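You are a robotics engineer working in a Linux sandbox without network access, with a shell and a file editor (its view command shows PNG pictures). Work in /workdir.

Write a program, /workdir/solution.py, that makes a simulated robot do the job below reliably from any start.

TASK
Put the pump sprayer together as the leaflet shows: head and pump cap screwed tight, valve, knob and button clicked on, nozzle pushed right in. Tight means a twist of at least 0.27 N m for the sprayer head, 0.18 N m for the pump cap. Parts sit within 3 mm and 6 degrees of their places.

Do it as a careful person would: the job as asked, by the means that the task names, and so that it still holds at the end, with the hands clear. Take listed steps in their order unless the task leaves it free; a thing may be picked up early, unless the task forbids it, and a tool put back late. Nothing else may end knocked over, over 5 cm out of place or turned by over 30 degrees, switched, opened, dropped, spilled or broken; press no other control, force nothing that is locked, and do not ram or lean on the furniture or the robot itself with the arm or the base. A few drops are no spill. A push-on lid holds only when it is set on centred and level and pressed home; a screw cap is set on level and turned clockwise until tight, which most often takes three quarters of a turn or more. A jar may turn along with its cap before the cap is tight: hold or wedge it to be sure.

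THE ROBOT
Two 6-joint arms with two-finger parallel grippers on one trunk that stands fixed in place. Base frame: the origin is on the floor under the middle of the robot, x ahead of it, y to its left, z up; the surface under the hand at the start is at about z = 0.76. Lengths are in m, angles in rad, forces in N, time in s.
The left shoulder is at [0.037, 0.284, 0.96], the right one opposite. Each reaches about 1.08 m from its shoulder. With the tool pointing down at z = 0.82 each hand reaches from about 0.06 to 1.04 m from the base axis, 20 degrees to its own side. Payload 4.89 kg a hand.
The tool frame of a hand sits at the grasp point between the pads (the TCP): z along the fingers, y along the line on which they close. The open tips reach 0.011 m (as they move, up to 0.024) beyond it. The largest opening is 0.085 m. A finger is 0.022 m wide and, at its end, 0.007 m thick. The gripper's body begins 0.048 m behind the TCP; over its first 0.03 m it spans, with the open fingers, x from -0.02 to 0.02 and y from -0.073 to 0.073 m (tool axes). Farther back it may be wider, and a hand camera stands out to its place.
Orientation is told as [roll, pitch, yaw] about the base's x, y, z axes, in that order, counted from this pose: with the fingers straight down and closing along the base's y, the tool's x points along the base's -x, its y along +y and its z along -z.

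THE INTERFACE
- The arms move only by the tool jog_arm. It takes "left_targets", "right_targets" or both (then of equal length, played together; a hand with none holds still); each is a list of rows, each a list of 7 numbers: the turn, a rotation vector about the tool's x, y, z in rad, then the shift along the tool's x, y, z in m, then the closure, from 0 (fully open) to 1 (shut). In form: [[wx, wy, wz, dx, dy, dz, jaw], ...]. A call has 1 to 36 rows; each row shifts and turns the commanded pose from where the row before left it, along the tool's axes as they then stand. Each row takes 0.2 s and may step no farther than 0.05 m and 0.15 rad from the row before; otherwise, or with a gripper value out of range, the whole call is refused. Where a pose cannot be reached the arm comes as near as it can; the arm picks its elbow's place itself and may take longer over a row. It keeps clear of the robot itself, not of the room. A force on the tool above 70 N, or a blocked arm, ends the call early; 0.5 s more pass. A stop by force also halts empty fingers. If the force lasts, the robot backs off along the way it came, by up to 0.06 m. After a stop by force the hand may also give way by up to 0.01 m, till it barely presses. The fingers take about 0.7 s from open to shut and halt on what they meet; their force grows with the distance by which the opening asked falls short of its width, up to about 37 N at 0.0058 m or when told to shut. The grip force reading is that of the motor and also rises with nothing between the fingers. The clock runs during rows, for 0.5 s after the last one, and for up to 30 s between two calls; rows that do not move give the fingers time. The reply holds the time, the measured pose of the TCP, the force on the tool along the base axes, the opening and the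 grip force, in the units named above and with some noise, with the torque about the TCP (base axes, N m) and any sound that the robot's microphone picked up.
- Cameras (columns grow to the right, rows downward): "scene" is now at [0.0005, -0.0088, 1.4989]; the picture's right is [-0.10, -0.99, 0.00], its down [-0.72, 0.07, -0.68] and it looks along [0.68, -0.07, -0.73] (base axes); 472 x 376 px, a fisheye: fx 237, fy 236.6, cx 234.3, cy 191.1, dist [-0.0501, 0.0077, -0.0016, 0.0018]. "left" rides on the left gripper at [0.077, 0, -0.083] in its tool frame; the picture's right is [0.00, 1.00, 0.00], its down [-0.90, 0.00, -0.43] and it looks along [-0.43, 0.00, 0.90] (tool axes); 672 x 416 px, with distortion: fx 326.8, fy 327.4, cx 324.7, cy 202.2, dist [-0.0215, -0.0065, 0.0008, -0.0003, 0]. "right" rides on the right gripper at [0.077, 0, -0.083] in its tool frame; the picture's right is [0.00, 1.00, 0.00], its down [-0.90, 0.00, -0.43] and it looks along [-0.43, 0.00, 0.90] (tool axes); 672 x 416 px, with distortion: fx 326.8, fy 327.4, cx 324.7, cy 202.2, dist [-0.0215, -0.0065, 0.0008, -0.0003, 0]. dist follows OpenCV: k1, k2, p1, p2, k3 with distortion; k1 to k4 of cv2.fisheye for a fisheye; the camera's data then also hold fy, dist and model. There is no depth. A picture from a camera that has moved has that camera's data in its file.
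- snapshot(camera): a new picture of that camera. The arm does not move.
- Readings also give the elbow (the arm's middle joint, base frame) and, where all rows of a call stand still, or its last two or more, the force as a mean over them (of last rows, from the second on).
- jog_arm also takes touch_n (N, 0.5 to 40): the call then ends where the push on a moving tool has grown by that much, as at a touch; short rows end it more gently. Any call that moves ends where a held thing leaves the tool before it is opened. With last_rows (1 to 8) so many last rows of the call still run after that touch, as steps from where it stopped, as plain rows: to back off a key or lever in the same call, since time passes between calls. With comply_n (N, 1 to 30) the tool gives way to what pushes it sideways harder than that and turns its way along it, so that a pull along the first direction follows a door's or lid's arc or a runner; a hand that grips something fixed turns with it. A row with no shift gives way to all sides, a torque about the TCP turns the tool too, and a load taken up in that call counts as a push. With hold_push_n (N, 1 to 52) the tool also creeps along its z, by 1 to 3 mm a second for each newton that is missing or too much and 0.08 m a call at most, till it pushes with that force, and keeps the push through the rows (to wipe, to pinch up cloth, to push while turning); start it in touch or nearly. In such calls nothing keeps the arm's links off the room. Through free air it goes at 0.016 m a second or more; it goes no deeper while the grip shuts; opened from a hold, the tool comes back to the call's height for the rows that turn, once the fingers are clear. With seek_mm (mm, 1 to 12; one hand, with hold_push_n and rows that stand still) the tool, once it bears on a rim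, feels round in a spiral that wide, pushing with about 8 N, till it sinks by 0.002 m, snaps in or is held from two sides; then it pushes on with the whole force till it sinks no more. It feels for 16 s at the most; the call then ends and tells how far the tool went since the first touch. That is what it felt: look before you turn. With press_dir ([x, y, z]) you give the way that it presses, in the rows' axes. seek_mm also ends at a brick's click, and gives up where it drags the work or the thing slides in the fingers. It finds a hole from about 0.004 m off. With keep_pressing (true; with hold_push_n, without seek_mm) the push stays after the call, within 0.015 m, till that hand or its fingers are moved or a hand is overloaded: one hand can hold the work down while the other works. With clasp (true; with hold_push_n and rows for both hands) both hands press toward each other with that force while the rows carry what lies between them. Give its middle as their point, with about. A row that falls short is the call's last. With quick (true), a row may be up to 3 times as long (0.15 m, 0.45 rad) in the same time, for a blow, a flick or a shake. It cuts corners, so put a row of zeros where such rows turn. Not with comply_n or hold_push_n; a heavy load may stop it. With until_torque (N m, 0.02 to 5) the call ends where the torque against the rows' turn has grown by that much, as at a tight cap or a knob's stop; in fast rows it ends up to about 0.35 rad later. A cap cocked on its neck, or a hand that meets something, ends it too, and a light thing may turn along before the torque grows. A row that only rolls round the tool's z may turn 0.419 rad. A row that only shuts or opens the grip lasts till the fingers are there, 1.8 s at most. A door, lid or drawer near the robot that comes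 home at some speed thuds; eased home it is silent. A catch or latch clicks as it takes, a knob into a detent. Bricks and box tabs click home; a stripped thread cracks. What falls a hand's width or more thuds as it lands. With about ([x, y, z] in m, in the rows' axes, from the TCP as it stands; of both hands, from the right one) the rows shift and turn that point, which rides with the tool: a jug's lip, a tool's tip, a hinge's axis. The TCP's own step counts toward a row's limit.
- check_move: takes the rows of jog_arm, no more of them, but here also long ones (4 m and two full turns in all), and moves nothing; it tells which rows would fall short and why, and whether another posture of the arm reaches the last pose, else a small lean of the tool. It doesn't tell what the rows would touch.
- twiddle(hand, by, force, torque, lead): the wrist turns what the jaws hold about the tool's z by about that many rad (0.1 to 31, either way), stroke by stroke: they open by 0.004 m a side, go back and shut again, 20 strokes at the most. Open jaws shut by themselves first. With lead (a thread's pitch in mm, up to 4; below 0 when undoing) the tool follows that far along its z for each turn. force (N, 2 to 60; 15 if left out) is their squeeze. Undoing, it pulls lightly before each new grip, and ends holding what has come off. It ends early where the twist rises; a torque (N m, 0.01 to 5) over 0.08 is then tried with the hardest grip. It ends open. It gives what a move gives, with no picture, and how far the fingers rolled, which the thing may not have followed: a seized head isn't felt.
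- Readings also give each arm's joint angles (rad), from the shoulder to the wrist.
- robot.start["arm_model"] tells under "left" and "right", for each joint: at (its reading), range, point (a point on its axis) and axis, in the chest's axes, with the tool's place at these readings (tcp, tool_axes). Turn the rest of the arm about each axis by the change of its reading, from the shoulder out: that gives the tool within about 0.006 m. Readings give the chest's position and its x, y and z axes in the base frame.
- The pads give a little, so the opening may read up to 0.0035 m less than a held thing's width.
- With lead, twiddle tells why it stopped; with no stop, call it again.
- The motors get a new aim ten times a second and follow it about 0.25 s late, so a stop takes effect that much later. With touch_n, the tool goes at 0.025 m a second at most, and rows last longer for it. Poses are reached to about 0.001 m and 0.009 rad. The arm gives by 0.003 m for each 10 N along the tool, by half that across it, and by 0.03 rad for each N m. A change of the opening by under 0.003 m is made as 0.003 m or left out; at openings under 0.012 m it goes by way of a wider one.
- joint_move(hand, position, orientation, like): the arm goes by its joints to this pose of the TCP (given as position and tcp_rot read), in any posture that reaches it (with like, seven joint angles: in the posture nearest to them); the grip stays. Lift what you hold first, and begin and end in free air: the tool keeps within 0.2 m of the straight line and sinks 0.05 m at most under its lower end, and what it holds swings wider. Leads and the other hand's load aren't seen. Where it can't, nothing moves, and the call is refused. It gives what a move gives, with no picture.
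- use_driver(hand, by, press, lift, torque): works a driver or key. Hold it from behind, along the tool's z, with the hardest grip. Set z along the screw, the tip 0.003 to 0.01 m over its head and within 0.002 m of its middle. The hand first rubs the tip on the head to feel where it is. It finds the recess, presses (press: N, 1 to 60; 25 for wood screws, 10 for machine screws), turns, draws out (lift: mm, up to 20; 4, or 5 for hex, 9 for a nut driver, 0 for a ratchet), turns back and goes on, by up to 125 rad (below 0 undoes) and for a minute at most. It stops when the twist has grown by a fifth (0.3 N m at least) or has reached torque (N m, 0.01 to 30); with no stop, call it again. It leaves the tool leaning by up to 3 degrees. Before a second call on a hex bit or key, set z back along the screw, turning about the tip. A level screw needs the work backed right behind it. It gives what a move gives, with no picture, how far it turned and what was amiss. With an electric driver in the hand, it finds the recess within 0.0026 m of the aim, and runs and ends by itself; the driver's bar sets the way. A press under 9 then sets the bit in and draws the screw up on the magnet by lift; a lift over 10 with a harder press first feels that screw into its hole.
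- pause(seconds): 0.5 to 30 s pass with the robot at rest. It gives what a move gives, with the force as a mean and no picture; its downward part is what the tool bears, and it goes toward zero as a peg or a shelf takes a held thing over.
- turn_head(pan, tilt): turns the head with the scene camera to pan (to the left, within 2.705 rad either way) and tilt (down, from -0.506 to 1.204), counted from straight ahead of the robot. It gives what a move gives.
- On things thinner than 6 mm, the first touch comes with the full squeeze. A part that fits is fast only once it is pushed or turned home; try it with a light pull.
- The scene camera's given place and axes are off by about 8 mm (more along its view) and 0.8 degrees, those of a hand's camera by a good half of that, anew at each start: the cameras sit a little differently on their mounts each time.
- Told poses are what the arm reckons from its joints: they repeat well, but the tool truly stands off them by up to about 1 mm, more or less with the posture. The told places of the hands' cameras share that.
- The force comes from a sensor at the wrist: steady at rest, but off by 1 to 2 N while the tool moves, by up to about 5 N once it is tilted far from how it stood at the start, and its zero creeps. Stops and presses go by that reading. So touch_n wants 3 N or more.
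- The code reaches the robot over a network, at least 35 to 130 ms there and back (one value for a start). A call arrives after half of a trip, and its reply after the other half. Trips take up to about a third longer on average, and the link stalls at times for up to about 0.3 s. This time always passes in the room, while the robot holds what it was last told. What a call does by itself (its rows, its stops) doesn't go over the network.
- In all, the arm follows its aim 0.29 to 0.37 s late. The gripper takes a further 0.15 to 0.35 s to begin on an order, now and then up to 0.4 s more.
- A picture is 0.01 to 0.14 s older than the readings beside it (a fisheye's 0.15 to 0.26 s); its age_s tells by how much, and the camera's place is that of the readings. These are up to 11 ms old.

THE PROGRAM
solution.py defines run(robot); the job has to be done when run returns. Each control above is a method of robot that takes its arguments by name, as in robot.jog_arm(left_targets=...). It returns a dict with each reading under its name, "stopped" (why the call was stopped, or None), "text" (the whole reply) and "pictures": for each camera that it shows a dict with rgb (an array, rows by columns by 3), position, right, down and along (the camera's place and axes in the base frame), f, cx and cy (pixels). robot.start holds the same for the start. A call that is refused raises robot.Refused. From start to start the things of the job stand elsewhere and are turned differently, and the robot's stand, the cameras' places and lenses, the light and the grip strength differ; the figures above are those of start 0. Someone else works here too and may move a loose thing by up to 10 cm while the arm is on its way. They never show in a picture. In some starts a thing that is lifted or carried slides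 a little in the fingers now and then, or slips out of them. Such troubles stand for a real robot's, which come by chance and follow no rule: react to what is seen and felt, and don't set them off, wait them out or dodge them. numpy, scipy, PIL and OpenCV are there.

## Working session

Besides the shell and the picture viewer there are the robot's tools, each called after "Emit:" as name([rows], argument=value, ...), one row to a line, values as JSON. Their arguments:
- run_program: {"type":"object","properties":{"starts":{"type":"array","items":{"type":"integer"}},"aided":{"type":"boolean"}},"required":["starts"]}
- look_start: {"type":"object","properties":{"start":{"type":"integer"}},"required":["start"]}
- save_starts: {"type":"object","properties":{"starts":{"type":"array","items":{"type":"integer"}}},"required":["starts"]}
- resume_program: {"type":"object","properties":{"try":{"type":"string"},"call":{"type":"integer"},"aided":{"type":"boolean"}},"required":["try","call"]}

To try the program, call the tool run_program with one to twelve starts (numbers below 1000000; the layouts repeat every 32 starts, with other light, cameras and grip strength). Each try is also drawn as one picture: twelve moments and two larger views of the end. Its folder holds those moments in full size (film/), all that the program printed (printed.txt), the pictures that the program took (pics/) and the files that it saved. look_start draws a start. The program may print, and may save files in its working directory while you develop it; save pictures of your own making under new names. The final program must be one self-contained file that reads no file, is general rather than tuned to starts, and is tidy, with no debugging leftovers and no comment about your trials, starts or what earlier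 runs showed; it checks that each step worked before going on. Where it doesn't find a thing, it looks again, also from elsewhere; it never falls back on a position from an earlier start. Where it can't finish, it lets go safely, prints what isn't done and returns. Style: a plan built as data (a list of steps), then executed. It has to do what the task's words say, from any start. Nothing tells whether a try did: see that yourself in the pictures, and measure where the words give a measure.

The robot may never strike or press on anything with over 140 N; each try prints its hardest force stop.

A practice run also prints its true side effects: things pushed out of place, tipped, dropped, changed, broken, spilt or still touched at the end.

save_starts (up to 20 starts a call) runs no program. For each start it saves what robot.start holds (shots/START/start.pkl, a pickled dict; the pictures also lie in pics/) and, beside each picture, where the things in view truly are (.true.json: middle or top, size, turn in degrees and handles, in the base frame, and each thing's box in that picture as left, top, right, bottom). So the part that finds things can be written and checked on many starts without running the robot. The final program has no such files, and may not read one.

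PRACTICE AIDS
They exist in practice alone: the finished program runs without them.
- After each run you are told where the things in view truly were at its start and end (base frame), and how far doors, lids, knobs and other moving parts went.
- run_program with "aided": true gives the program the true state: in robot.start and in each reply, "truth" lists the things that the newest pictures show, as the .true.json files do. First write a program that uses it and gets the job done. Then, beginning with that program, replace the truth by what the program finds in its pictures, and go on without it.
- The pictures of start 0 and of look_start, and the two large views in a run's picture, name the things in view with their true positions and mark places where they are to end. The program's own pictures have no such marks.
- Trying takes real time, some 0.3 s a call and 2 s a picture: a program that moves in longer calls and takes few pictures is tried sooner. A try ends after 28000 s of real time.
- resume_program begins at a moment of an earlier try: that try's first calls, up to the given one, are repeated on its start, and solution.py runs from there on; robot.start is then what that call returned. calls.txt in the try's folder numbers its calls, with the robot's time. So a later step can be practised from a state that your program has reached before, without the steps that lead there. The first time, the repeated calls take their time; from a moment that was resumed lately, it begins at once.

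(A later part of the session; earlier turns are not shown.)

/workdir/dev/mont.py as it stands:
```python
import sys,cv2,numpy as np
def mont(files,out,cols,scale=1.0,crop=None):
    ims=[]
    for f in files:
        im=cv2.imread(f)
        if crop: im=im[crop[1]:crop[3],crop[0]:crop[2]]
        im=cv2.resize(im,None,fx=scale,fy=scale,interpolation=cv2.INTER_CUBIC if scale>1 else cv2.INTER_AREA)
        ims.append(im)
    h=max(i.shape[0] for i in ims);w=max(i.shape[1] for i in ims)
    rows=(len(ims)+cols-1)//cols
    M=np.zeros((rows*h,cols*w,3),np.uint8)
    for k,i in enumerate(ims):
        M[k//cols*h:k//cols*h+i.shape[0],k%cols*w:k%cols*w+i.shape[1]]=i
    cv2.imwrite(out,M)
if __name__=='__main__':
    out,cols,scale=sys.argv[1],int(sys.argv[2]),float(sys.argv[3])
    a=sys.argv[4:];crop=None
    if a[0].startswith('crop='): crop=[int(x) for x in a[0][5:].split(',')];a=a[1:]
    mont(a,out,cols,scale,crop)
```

```bash
cd /workdir; cat > dev/mlib.py <<'E'
import numpy as np, math
from scipy.spatial.transform import Rotation as Rot
R0=np.diag([-1.,1,-1])
def rpy(r,p,y): return Rot.from_euler('xyz',[r,p,y]).as_matrix()@R0
def to_rpy(R): return Rot.from_matrix(R@R0).as_euler('xyz')
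def rv(v): return Rot.from_rotvec(v).as_matrix()
def unit(v): v=np.asarray(v,float); return v/np.linalg.norm(v)
CAMP=np.array([.077,0,-.083]); CAMR=np.array([[0,1,0],[-.9027,0,-.4303],[-.4303,0,.9027]]).T
class Bot:
    def __init__(s,robot):
        s.r=robot; s.last=robot.start; s.jaw={'left':0.,'right':0.}
    def pose(s,h):
        return np.array(s.last[h+'_position']),rpy(*s.last[h+'_tcp_rot'])
    def call(s,name,**k):
        s.last=getattr(s.r,name)(**k)
        if s.last.get('stopped'): print('STOPPED',name,s.last['stopped'])
        return s.last
    def rows(s,h,p,R,step=.04,ang=.14,frm=None):
        p0,Ra=frm or s.pose(h)
        w=Rot.from_matrix(Ra.T@R).as_rotvec()
        n=max(1,math.ceil(np.linalg.norm(p-p0)/step),math.ceil(np.linalg.norm(w)/ang))
        out=[];Rc=Ra
        for i in range(n):
            out.append([*(w/n),*(Rc.T@(p-p0)/n),s.jaw[h]]); Rc=Rc@rv(w/n)
        return [[float(x) for x in r] for r in out]
    def move(s,h,p,R=None,step=.04,**k):
        if R is None: R=s.pose(h)[1]
        rows=s.rows(h,np.array(p,float),R,step)
        for i in range(0,len(rows),36):
            s.call('jog_arm',**{h+'_targets':rows[i:i+36]},**k)
            if s.last['stopped']: break
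        return s.last
    def look(s,h,target,dist,R):
        Rc=R@CAMR
        p=np.array(target)-Rc[:,2]*dist-R@CAMP
        s.move(h,p,R); print('err',s.pose(h)[0]-p)
        return s.call('snapshot',camera=h)
E
cat > solution.py <<'E'
import sys,os
sys.path.insert(0,'/workdir/dev')
from mlib import *
def run(robot):
    print(os.getcwd(),os.listdir('.'))
    b=Bot(robot)
    r=b.move('right',[.55,-.4,1.1])
    print(r['text']); print(r.keys()); print(r['pictures'].keys())
    R=rpy(0,-.6,0)
    for y,z,d in [(-.413,.93,.33),(-.32,.99,.2),(-.5,.99,.2),(-.5,.91,.2),(-.32,.91,.2)]:
        x=.937-.05+(z-.893)*.4
        b.look('right',[x,y,z],d,R)
    print(b.last['text'])
E
```

```text
(no output)
```

Emit:
run_program(starts=[0], aided=true)

```text
start 0: the program crashed; ended at 3 s after 3 calls; force stops 0; side effects: none; picture: runs/004_start0/film.png
truly, at the start (base frame, m): pump barrel middle [0.651, 0.325, 0.78], turned 88.0 degrees; piston rod middle [0.695, 0.26, 0.835], turned -90.0 degrees; spray nozzle middle [0.584, 0.232, 0.786], turned 180.0 degrees; relief valve middle [0.566, 0.075, 0.776], turned -17.0 degrees; sprayer head middle [0.707, -0.381, 0.794], turned -78.0 degrees; pump cap middle [0.546, -0.234, 0.78], turned 132.0 degrees; pump knob middle [0.516, -0.357, 0.783], turned -155.0 degrees; thumb button middle [0.524, 0.129, 0.775], turned -136.0 degrees; sprayer tank middle [0.68, -0.05, 0.84], turned -90.0 degrees; sprayer board middle [0.635, -0.05, 0.816], turned -90.0 degrees
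truly, at the end (base frame, m): pump barrel middle [0.651, 0.325, 0.78], turned 88.0 degrees; piston rod middle [0.695, 0.26, 0.835], turned -90.0 degrees; spray nozzle middle [0.584, 0.232, 0.786], turned 180.0 degrees; relief valve middle [0.566, 0.075, 0.776], turned -17.0 degrees; sprayer head middle [0.707, -0.381, 0.794], turned -78.0 degrees; pump cap middle [0.546, -0.234, 0.78], turned 132.0 degrees; pump knob middle [0.516, -0.357, 0.783], turned -155.0 degrees; thumb button middle [0.524, 0.129, 0.775], turned -136.0 degrees; sprayer leaflet middle [0.937, -0.413, 0.893], turned -93.0 degrees; sprayer tank middle [0.68, -0.05, 0.84], turned -90.0 degrees; sprayer board middle [0.635, -0.05, 0.816], turned -90.0 degrees
/workdir/runs/004_start0 ['.link', 'solution.py', 'printed.txt', 'pics']
clock: 1.5
left_position: [0.6246, 0.1878, 1.0984]
left_tcp_rot: [0.0, 0.0, 0.0]
left_ft_force: [0.6, 0.2, 0.5]
left_ft_torque: [-0.04, 0.09, 0.0]
left_finger_gap: 0.0853
left_finger_force: 0.1
left_joint angles: [0.169, 0.25, 0.0, 1.401, 1.651, 1.571, 0.168]
left_elbow: [0.1621, 0.3949, 1.3719]
right_position: [0.5506, -0.3998, 1.1002]
right_tcp_rot: [0.004, -0.004, -0.002]
right_ft_force: [0.5, 1.2, 0.5]
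right_ft_torque: [-0.16, 0.09, 0.0]
right_finger_gap: 0.0853
right_finger_force: 0.1
right_joint angles: [-0.237, -0.044, 0.0, 1.723, 1.682, 1.567, -0.236]
right_elbow: [0.0439, -0.4091, 1.385]
right joints allow a turn about the tool's z of: [3.142, -2.793]
chest position: [-0.0001, 0.0001, 0.96]
chest axes: [[1.0, -0.0001, 0.0], [0.0001, 1.0, 0.0], [0.0, 0.0, 1.0]]
head pan, tilt: [-0.101, 0.817]
dict_keys(['stopped', 'text', 'clock', 'left_position', 'left_tcp_rot', 'left_ft_force', 'left_ft_torque', 'left_finger_gap', 'left_finger_force', 'left_joint angles', 'left_elbow', 'right_position', 'right_tcp_rot', 'right_ft_force', 'right_ft_torque', 'right_finger_gap', 'right_finger_force', 'right_joint angles', 'right_elbow', "right joints allow a turn about the tool's z of", 'chest position', 'chest axes', 'head pan, tilt', 'truth', 'pictures'])
dict_keys([])
err [-0.00061742  0.0002     -0.000156  ]
Traceback (most recent call last):
  File "solution.py", line 12, in run
    b.look('right',[x,y,z],d,R)
    ~~~~~~^^^^^^^^^^^^^^^^^^^^^
  File "/workdir/dev/mlib.py", line 36, in look
    s.move(h,p,R); print('err',s.pose(h)[0]-p)
    ~~~~~~^^^^^^^
  File "/workdir/dev/mlib.py", line 28, in move
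    rows=s.rows(h,np.array(p,float),R,step)
  File "/workdir/dev/mlib.py", line 19, in rows
    p0,Ra=frm or s.pose(h)
                 ~~~~~~^^^
  File "/workdir/dev/mlib.py", line 13, in pose
    return np.array(s.last[h+'_position']),rpy(*s.last[h+'_tcp_rot'])
                    ~~~~~~^^^^^^^^^^^^^^^
KeyError: 'right_position'
```

```bash
cd /workdir; python3 - <<'E'
s=open('dev/mlib.py').read()
s=s.replace("""        s.last=getattr(s.r,name)(**k)
        if s.last.get('stopped'): print('STOPPED',name,s.last['stopped'])
        return s.last""","""        r=getattr(s.r,name)(**k)
        if 'left_position' in r: s.last=r
        if r.get('stopped'): print('STOPPED',name,r['stopped'])
        return r""")
open('dev/mlib.py','w').write(s)
E
cat > solution.py <<'E'
import sys,os
sys.path.insert(0,'/workdir/dev')
from mlib import *
def run(robot):
    b=Bot(robot)
    r=b.move('right',[.55,-.4,1.1])
    R=rpy(0,-.6,0)
    for y,z,d in [(-.413,.93,.33),(-.32,.99,.2),(-.5,.99,.2),(-.5,.91,.2),(-.32,.91,.2)]:
        x=.937-.05+(z-.893)*.4
        r=b.look('right',[x,y,z],d,R)
    print(r['text'],r.keys(),r['truth'])
E
```

```text
(no output)
```

Emit:
run_program(starts=[0], aided=true)

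```text
start 0: the program ran to its end; ended at 12 s after 11 calls; force stops 0; side effects: none; picture: runs/005_start0/film.png
truly, at the start (base frame, m): pump barrel middle [0.651, 0.325, 0.78], turned 88.0 degrees; piston rod middle [0.695, 0.26, 0.835], turned -90.0 degrees; spray nozzle middle [0.584, 0.232, 0.786], turned 180.0 degrees; relief valve middle [0.566, 0.075, 0.776], turned -17.0 degrees; sprayer head middle [0.707, -0.381, 0.794], turned -78.0 degrees; pump cap middle [0.546, -0.234, 0.78], turned 132.0 degrees; pump knob middle [0.516, -0.357, 0.783], turned -155.0 degrees; thumb button middle [0.524, 0.129, 0.775], turned -136.0 degrees; sprayer tank middle [0.68, -0.05, 0.84], turned -90.0 degrees; sprayer board middle [0.635, -0.05, 0.816], turned -90.0 degrees
truly, at the end (base frame, m): pump barrel middle [0.651, 0.325, 0.78], turned 88.0 degrees; piston rod middle [0.695, 0.26, 0.835], turned -90.0 degrees; spray nozzle middle [0.584, 0.232, 0.786], turned 180.0 degrees; relief valve middle [0.566, 0.075, 0.776], turned -17.0 degrees; sprayer head middle [0.707, -0.381, 0.794], turned -78.0 degrees; pump cap middle [0.546, -0.234, 0.78], turned 132.0 degrees; pump knob middle [0.516, -0.357, 0.783], turned -155.0 degrees; thumb button middle [0.524, 0.129, 0.775], turned -136.0 degrees; sprayer leaflet middle [0.937, -0.413, 0.893], turned -93.0 degrees; sprayer tank middle [0.68, -0.05, 0.84], turned -90.0 degrees; tray middle [0.963, -0.035, 0.772], turned -90.0 degrees; microfibre cloth middle [0.928, -0.001, 0.775], its own corners [[0.872, 0.062, 0.768], [0.869, 0.053, 0.774], [0.861, 0.051, 0.78], [0.877, 0.062, 0.785]], 28% lying open; sprayer board middle [0.635, -0.05, 0.816], turned -90.0 degrees; spray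 head middle [1.077, 0.026, 0.89], turned -178.0 degrees
truly, parts that move: nozzle turns from 0 (shut) to 90 (open) degrees: 0 at the start, 0 to 0 on the way, 0 at the end
err [-0.00091742  0.0005      0.000344  ]
err [ 0.00035277  0.0004     -0.00088758]
err [0.00025277 0.0002     0.00011242]
err [0.00095277 0.0002     0.00071242]
err [-0.00104723 -0.0008      0.00041242]
taken dict_keys(['stopped', 'text', 'taken', 'truth', 'pictures']) [{'name': 'pump barrel', 'centre': [0.651, 0.325, 0.78], 'size': [0.032, 0.03, 0.18], 'yaw': 88.0, 'tilt': 88, 'foot_top_z': [0.762, 0.799]}, {'name': 'piston rod', 'centre': [0.695, 0.26, 0.835], 'size': [0.019, 0.019, 0.135], 'yaw': -90.0, 'tilt': 0, 'foot_top_z': [0.768, 0.903]}, {'name': 'spray nozzle', 'centre': [0.584, 0.232, 0.786], 'size': [0.016, 0.016, 0.065], 'yaw': 180.0, 'tilt': 90, 'foot_top_z': [0.776, 0.795]}, {'name': 'relief valve', 'centre': [0.566, 0.075, 0.776], 'size': [0.016, 0.016, 0.021], 'yaw': -17.0, 'tilt': 90, 'foot_top_z': [0.768, 0.784]}, {'name': 'sprayer head', 'centre': [0.707, -0.381, 0.794], 'size': [0.136, 0.059, 0.094], 'yaw': -78.0, 'tilt': 93, 'foot_top_z': [0.744, 0.844]}, {'name': 'pump cap', 'centre': [0.546, -0.234, 0.78], 'size': [0.043, 0.043, 0.024], 'yaw': 132.0, 'tilt': 0, 'foot_top_z': [0.768, 0.792]}, {'name': 'pump knob', 'centre': [0.516, -0.357, 0.783], 'size': [0.042, 0.042, 0.03], 'yaw': -155.0, 'tilt': 0, 'foot_top_z': [0.768, 0.798]}, {'name': 'thumb button', 'centre': [0.524, 0.129, 0.775], 'size': [0.019, 0.019, 0.015], 'yaw': -136.0, 'tilt': 0, 'foot_top_z': [0.768, 0.783]}, {'name': 'sprayer leaflet', 'centre': [0.937, -0.413, 0.893], 'size': [0.42, 0.193, 0.265], 'yaw': -93.0, 'tilt': 0, 'foot_top_z': [0.76, 1.025]}, {'name': 'sprayer tank', 'centre': [0.68, -0.05, 0.84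], 'size': [0.104, 0.104, 0.145], 'yaw': -90.0, 'tilt': 0, 'foot_top_z': [0.768, 0.913]}, {'name': 'tray', 'centre': [0.963, -0.035, 0.772], 'size': [0.274, 0.367, 0.025], 'yaw': -90.0, 'tilt': 0, 'foot_top_z': [0.76, 0.785]}, {'name': 'microfibre cloth', 'centre': [0.928, -0.001, 0.775], 'corners': [[0.983, -0.063, 0.768], [0.985, 0.06, 0.777], [0.872, 0.062, 0.768], [0.87, -0.065, 0.785]], 'top_z': 0.791, 'own_corners': [[0.872, 0.062, 0.768], [0.869, 0.053, 0.774], [0.861, 0.051, 0.78], [0.877, 0.062, 0.785]], 'lies_open': 0.28}, {'name': 'sprayer board', 'centre': [0.635, -0.05, 0.816], 'size': [0.76, 0.25, 0.113], 'yaw': -90.0, 'tilt': 0, 'foot_top_z': [0.76, 0.873]}, {'name': 'spray head', 'centre': [1.077, 0.026, 0.89], 'size': [0.081, 0.036, 0.232], 'yaw': -178.0, 'tilt': 0, 'foot_top_z': [0.774, 1.006]}]
```

```bash
cd /workdir; ls runs/005_start0 runs/005_start0/pics; cat runs/005_start0/calls.txt; cat > dev/flip.py <<'E'
import sys,cv2,numpy as np
out,cols,sc=sys.argv[1],int(sys.argv[2]),float(sys.argv[3])
ims=[cv2.resize(cv2.imread(f)[::-1,::-1],None,fx=sc,fy=sc,interpolation=cv2.INTER_CUBIC) for f in sys.argv[4:]]
while len(ims)%cols: ims.append(ims[0]*0)
cv2.imwrite(out,np.vstack([np.hstack(ims[i:i+cols]) for i in range(0,len(ims),cols)]))
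E
f=($(ls runs/005_start0/pics/*right.png)); echo ${f[@]}; python3 dev/flip.py /tmp/a.png 1 2 ${f[-5]};  python3 dev/flip.py /tmp/b.png 2 1.45 ${f[-4]} ${f[-3]} ${f[-1]} ${f[-2]}
```

```text
runs/005_start0:
calls.txt
film
film.png
pics
printed.txt
solution.py

runs/005_start0/pics:
000_left.json
000_left.png
000_right.json
000_right.png
000_scene.json
000_scene.png
003_right.json
003_right.png
006_right.json
006_right.png
008_right.json
008_right.png
010_right.json
010_right.png
013_right.json
013_right.png
1 1.6 s jog_arm
2 3.6 s jog_arm
3 3.6 s snapshot
4 5.3 s jog_arm
5 5.4 s snapshot
6 8.0 s jog_arm
7 8.1 s snapshot
8 9.4 s jog_arm
9 9.4 s snapshot
10 12.1 s jog_arm
11 12.1 s snapshot
runs/005_start0/pics/000_right.png runs/005_start0/pics/003_right.png runs/005_start0/pics/006_right.png runs/005_start0/pics/008_right.png runs/005_start0/pics/010_right.png runs/005_start0/pics/013_right.png
```

View /tmp/a.png

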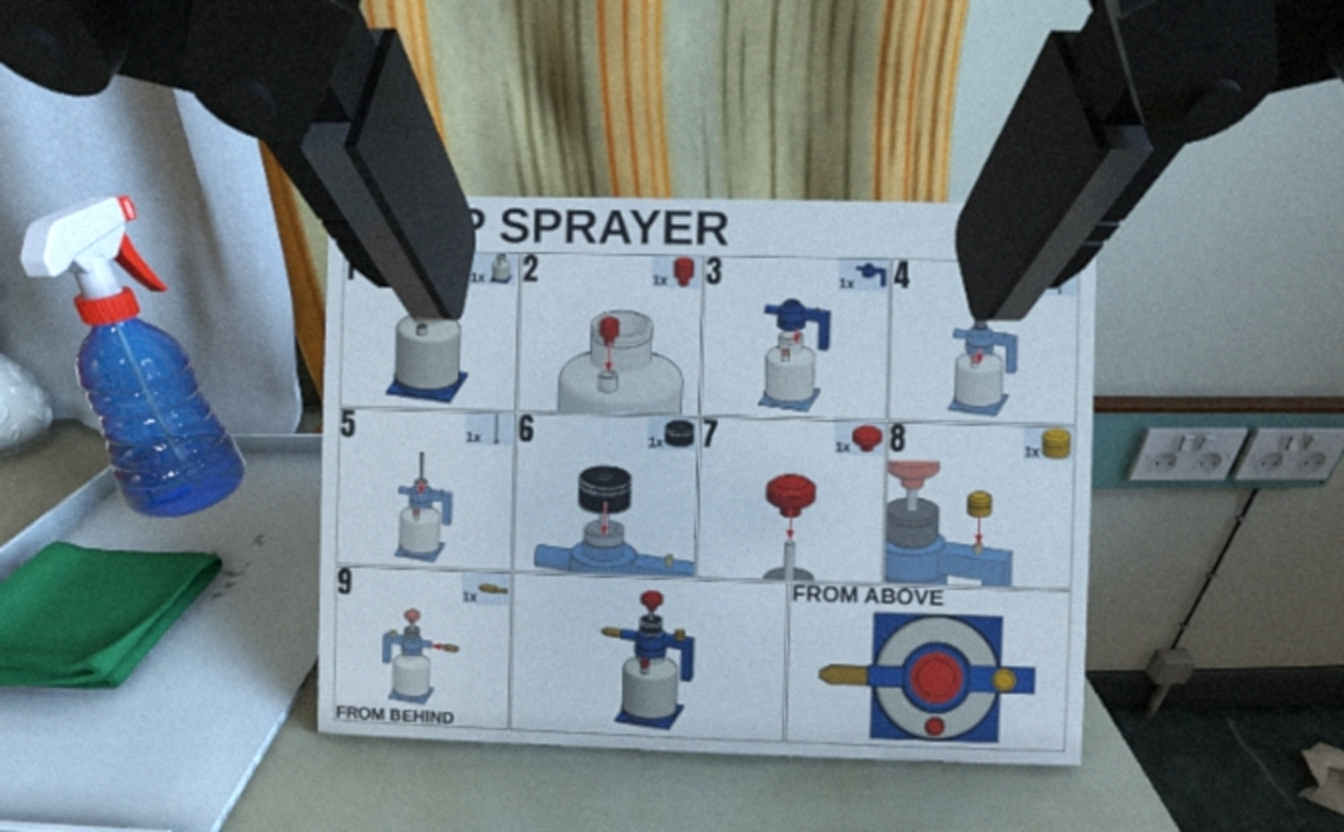

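View /tmp/b.png

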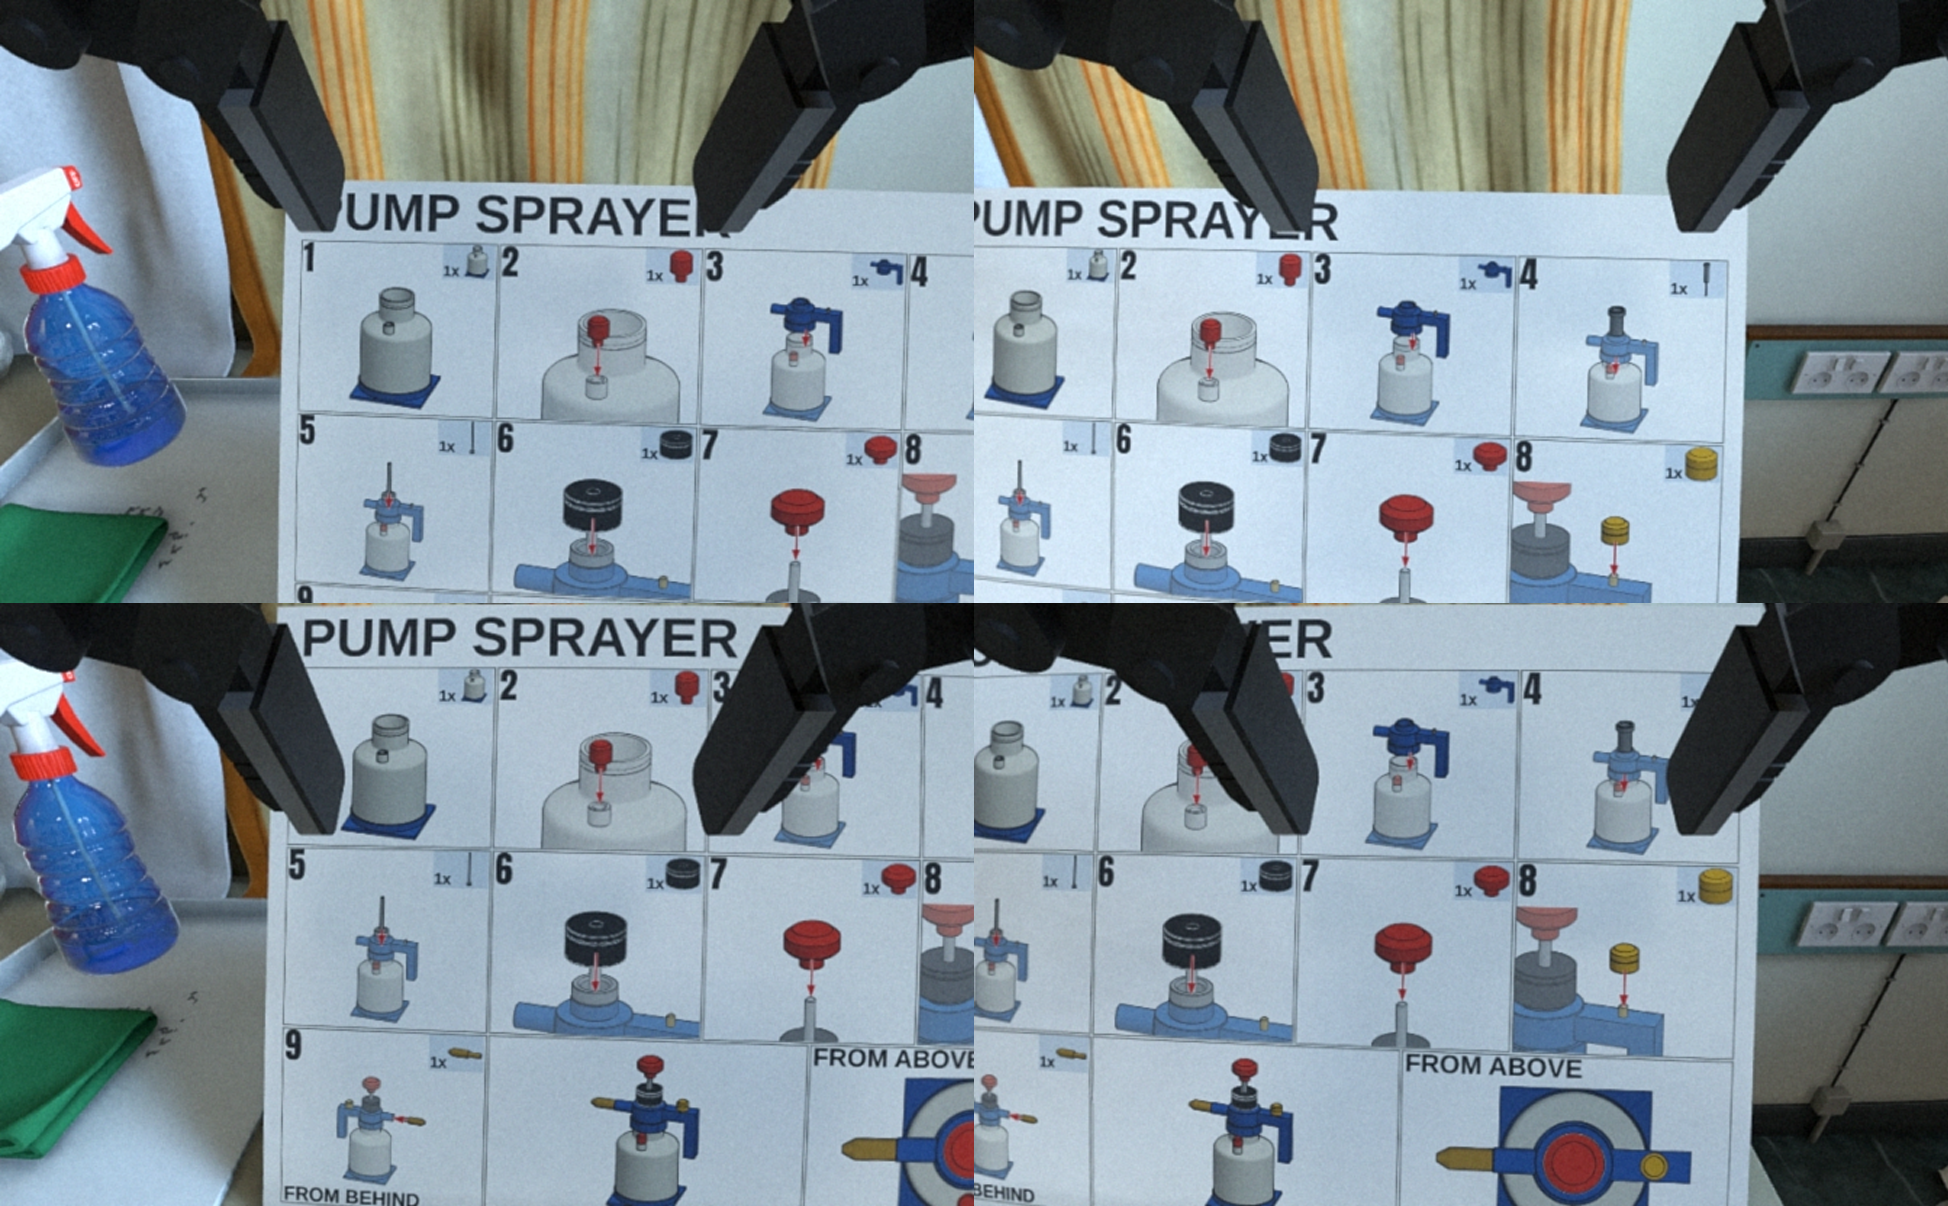

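```bash
cd /workdir; cat > solution.py <<'E'
import sys,os,json
sys.path.insert(0,'/workdir/dev')
from mlib import *
def run(robot):
    b=Bot(robot)
    T={t['name']:np.array(t['centre']) for t in robot.start['truth']}
    tank=T['sprayer tank']; 
    def L(h,tg,d,pitch,yaw=0,roll=0):
        r=b.look(h,tg,d,rpy(roll,pitch,yaw))
    b.move('right',[.5,-.35,1.1])
    hd=T['sprayer head']
    L('right',hd+[0,0,.01],.2,0.44)
    L('right',hd+[0,0,.01],.19,-.3)
    L('right',hd+[0,0,.01],.19,-.8)
    L('right',hd+[0,0,.01],.22,-.3)
    L('right',hd+[0,0,.01],.19,-.3,-1.2)
    L('right',hd+[0,0,.01],.22,0)
    L('right',T['pump knob'],.15,0)
    L('right',T['pump knob'],.15,-.6)
    L('right',T['pump cap'],.15,0)
    L('right',T['pump cap'],.15,-.6)
    b.move('right',[.5,-.15,1.05])
    L('right',tank+[0,0,.04],.2,0.3)
    L('right',tank+[0,0,.04],.2,-.5)
    L('right',tank+[0,0,.0],.26,-.9)
    b.move('right',[.5,-.35,1.1],rpy(0,0,0))
    L('left',T['pump barrel'],.2,0.3)
    L('left',T['relief valve'],.15,0)
    L('left',T['thumb button'],.15,0)
    L('left',T['thumb button'],.16,-.5)
    L('left',T['spray nozzle'],.15,0)
    L('left',T['spray nozzle'],.15,-.5)
    b.move('left',[.55,.3,1.0],rpy(0,0,0))
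    L('left',T['piston rod'],.24,-.5)
    L('left',T['piston rod']+[0,-.1,0],.22,-.5)
    L('left',T['piston rod']+[0,-.1,0],.24,.2)
E
```

```text
(no output)
```

Emit:
run_program(starts=[4], aided=true)

```text
start 4: the program ran to its end; ended at 51 s after 48 calls; force stops 0; side effects: none; picture: runs/006_start4/film.png
truly, at the start (base frame, m): pump barrel middle [0.638, 0.123, 0.78], turned 98.0 degrees; piston rod middle [0.745, 0.31, 0.835], turned -90.0 degrees; spray nozzle middle [0.634, 0.282, 0.786], turned 180.0 degrees; relief valve middle [0.688, 0.172, 0.776], turned -74.0 degrees; sprayer head middle [0.74, -0.222, 0.815], turned -90.0 degrees; pump cap middle [0.589, -0.14, 0.78], turned 7.0 degrees; pump knob middle [0.647, -0.281, 0.783], turned 61.0 degrees; thumb button middle [0.601, 0.174, 0.775], turned -139.0 degrees; sprayer tank middle [0.73, 0.0, 0.84], turned -90.0 degrees; sprayer board middle [0.685, 0.0, 0.816], turned -90.0 degrees; sprayer leaflet middle [0.962, -0.367, 0.893], turned -94.0 degrees
truly, at the end (base frame, m): pump barrel middle [0.638, 0.123, 0.78], turned 98.0 degrees; piston rod middle [0.745, 0.31, 0.835], turned -90.0 degrees; spray nozzle middle [0.634, 0.282, 0.786], turned 180.0 degrees; relief valve middle [0.688, 0.172, 0.776], turned -74.0 degrees; sprayer head middle [0.74, -0.222, 0.815], turned -90.0 degrees; pump cap middle [0.589, -0.14, 0.78], turned 7.0 degrees; pump knob middle [0.647, -0.281, 0.783], turned 61.0 degrees; thumb button middle [0.601, 0.174, 0.775], turned -139.0 degrees; sprayer tank middle [0.73, 0.0, 0.84], turned -90.0 degrees; sprayer board middle [0.685, 0.0, 0.816], turned -90.0 degrees; microfibre cloth middle [0.978, 0.049, 0.775], its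 own corners [[0.922, 0.112, 0.768], [0.919, 0.103, 0.774], [0.911, 0.101, 0.78], [0.927, 0.112, 0.785]], 28% lying open; tray middle [1.014, 0.015, 0.772], turned -90.0 degrees; spray head middle [1.127, 0.076, 0.89], turned -178.0 degrees; spray bottle middle [1.129, 0.076, 0.853], turned -178.0 degrees
truly, parts that move: trigger turns from 0 (shut) to 22 (open) degrees: -0 at the start, -0 to -0 on the way, -0 at the end
err [-0.00014909 -0.0003     -0.00030849]
err [-0.00019808 -0.0004     -0.00025391]
err [-6.9042651e-04  2.0000000e-04  4.4861960e-05]
err [3.73371857e-05 2.00000000e-04 5.89493847e-04]
err [ 4.25077242e-04 -5.15385475e-04  4.60909611e-05]
err [ 0.000366  0.0005   -0.000594]
err [-0.001055 -0.0004    0.000295]
err [0.00011053 0.0001     0.00021567]
err [-0.000555  0.0009    0.000595]
err [ 0.00061053 -0.0007     -0.00068433]
err [-0.00046969  0.0007      0.00093907]
err [-0.00028593 -0.0004     -0.00095581]
err [ 0.00011277  0.0003     -0.0003786 ]
err [-0.00096969  0.0015      0.00093907]
err [ 0.000145 -0.0014   -0.000505]
err [-5.50e-05 -2.00e-04 -9.05e-04]
err [0.00019802 0.0009     0.00038007]
err [-0.000155 -0.0004    0.000695]
err [ 9.40045422e-05  5.00000000e-04 -6.09592392e-05]
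err [-0.00016989  0.0004      0.00040831]
err [0.00072209 0.0002     0.00042625]
err [-0.00060345  0.0008     -0.00020338]
```

```bash
cd /workdir; f=($(ls runs/006_start4/pics/*.png | tail -n +4)); echo ${f[@]##*/}; python3 dev/flip.py /tmp/a.png 3 1 ${f[@]:0:6};  python3 dev/flip.py /tmp/b.png 3 1 ${f[@]:6:7};python3 dev/flip.py /tmp/c.png 3 1 ${f[@]:13:9}
```

```text
003_right.png 006_right.png 008_right.png 010_right.png 013_right.png 015_right.png 017_right.png 020_right.png 022_right.png 024_right.png 028_right.png 031_right.png 033_right.png 037_left.png 039_left.png 041_left.png 043_left.png 046_left.png 048_left.png 051_left.png 054_left.png 056_left.png
```

View /tmp/a.png

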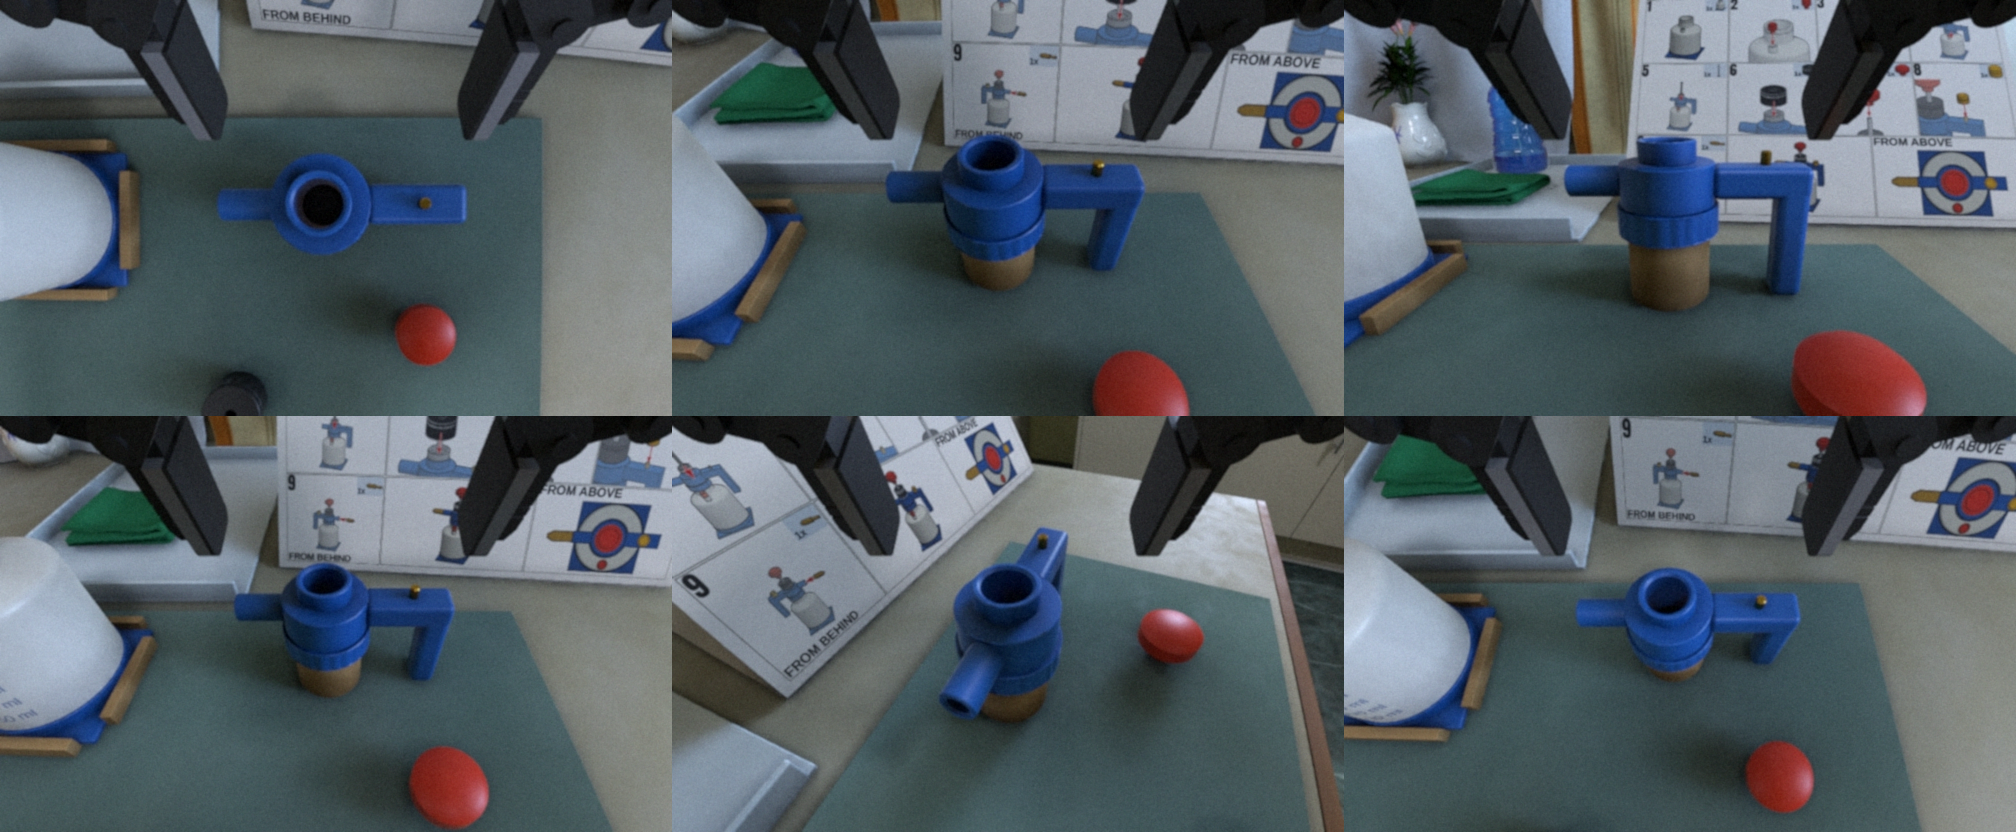

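View /tmp/b.png

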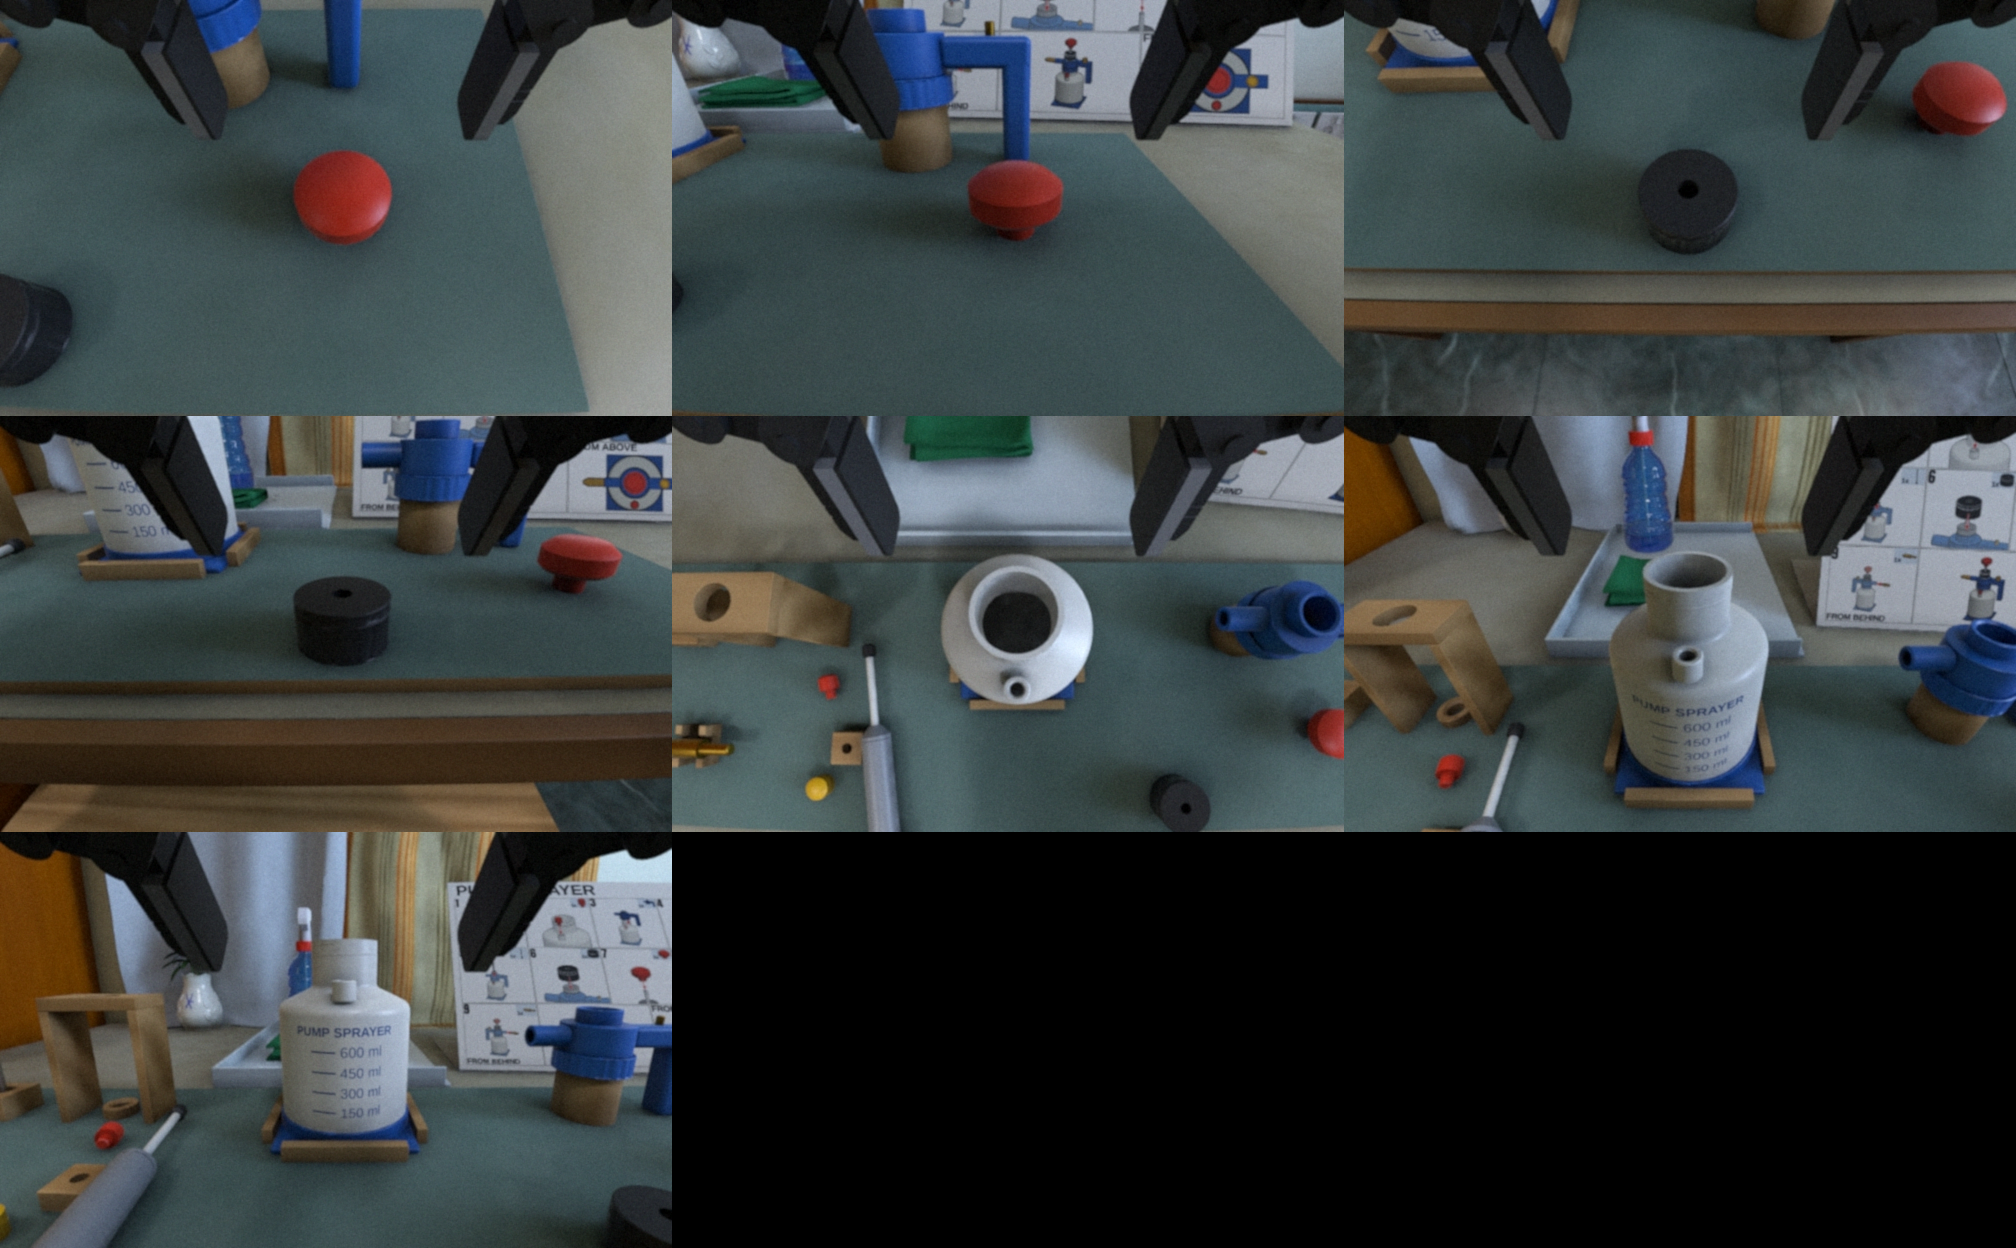

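View /tmp/c.png

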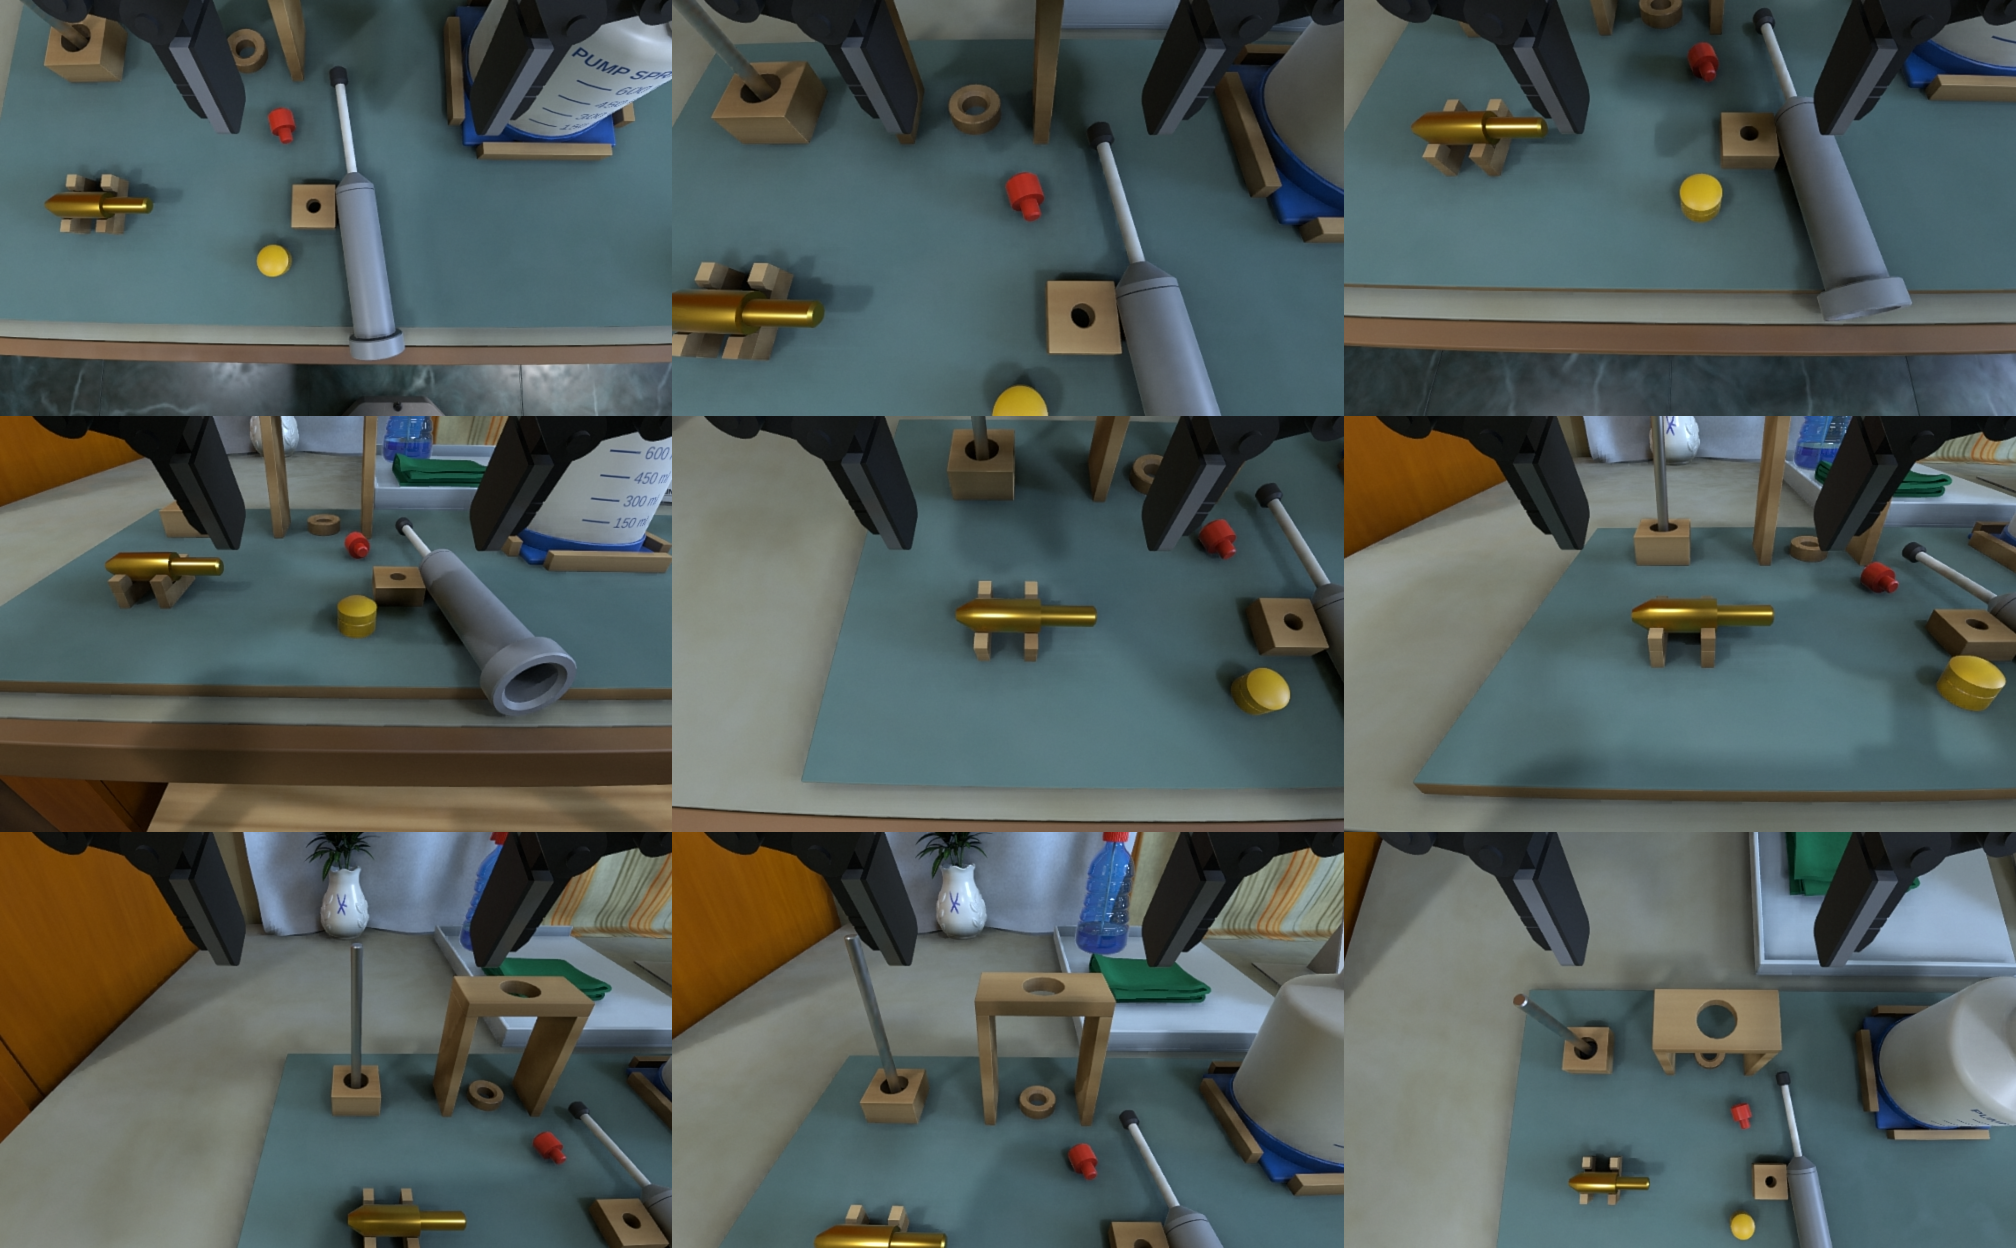

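```bash
cd /workdir; python3 dev/mont.py /tmp/m.png 4 0.72 crop=0,0,672,290 $(for i in 2 3 5 6 9 11 12 14 15 16 18 20 24 26 27 31; do echo shots/$i/pics/000_left.png shots/$i/pics/000_right.png; done)
```

```text
(no output)
```

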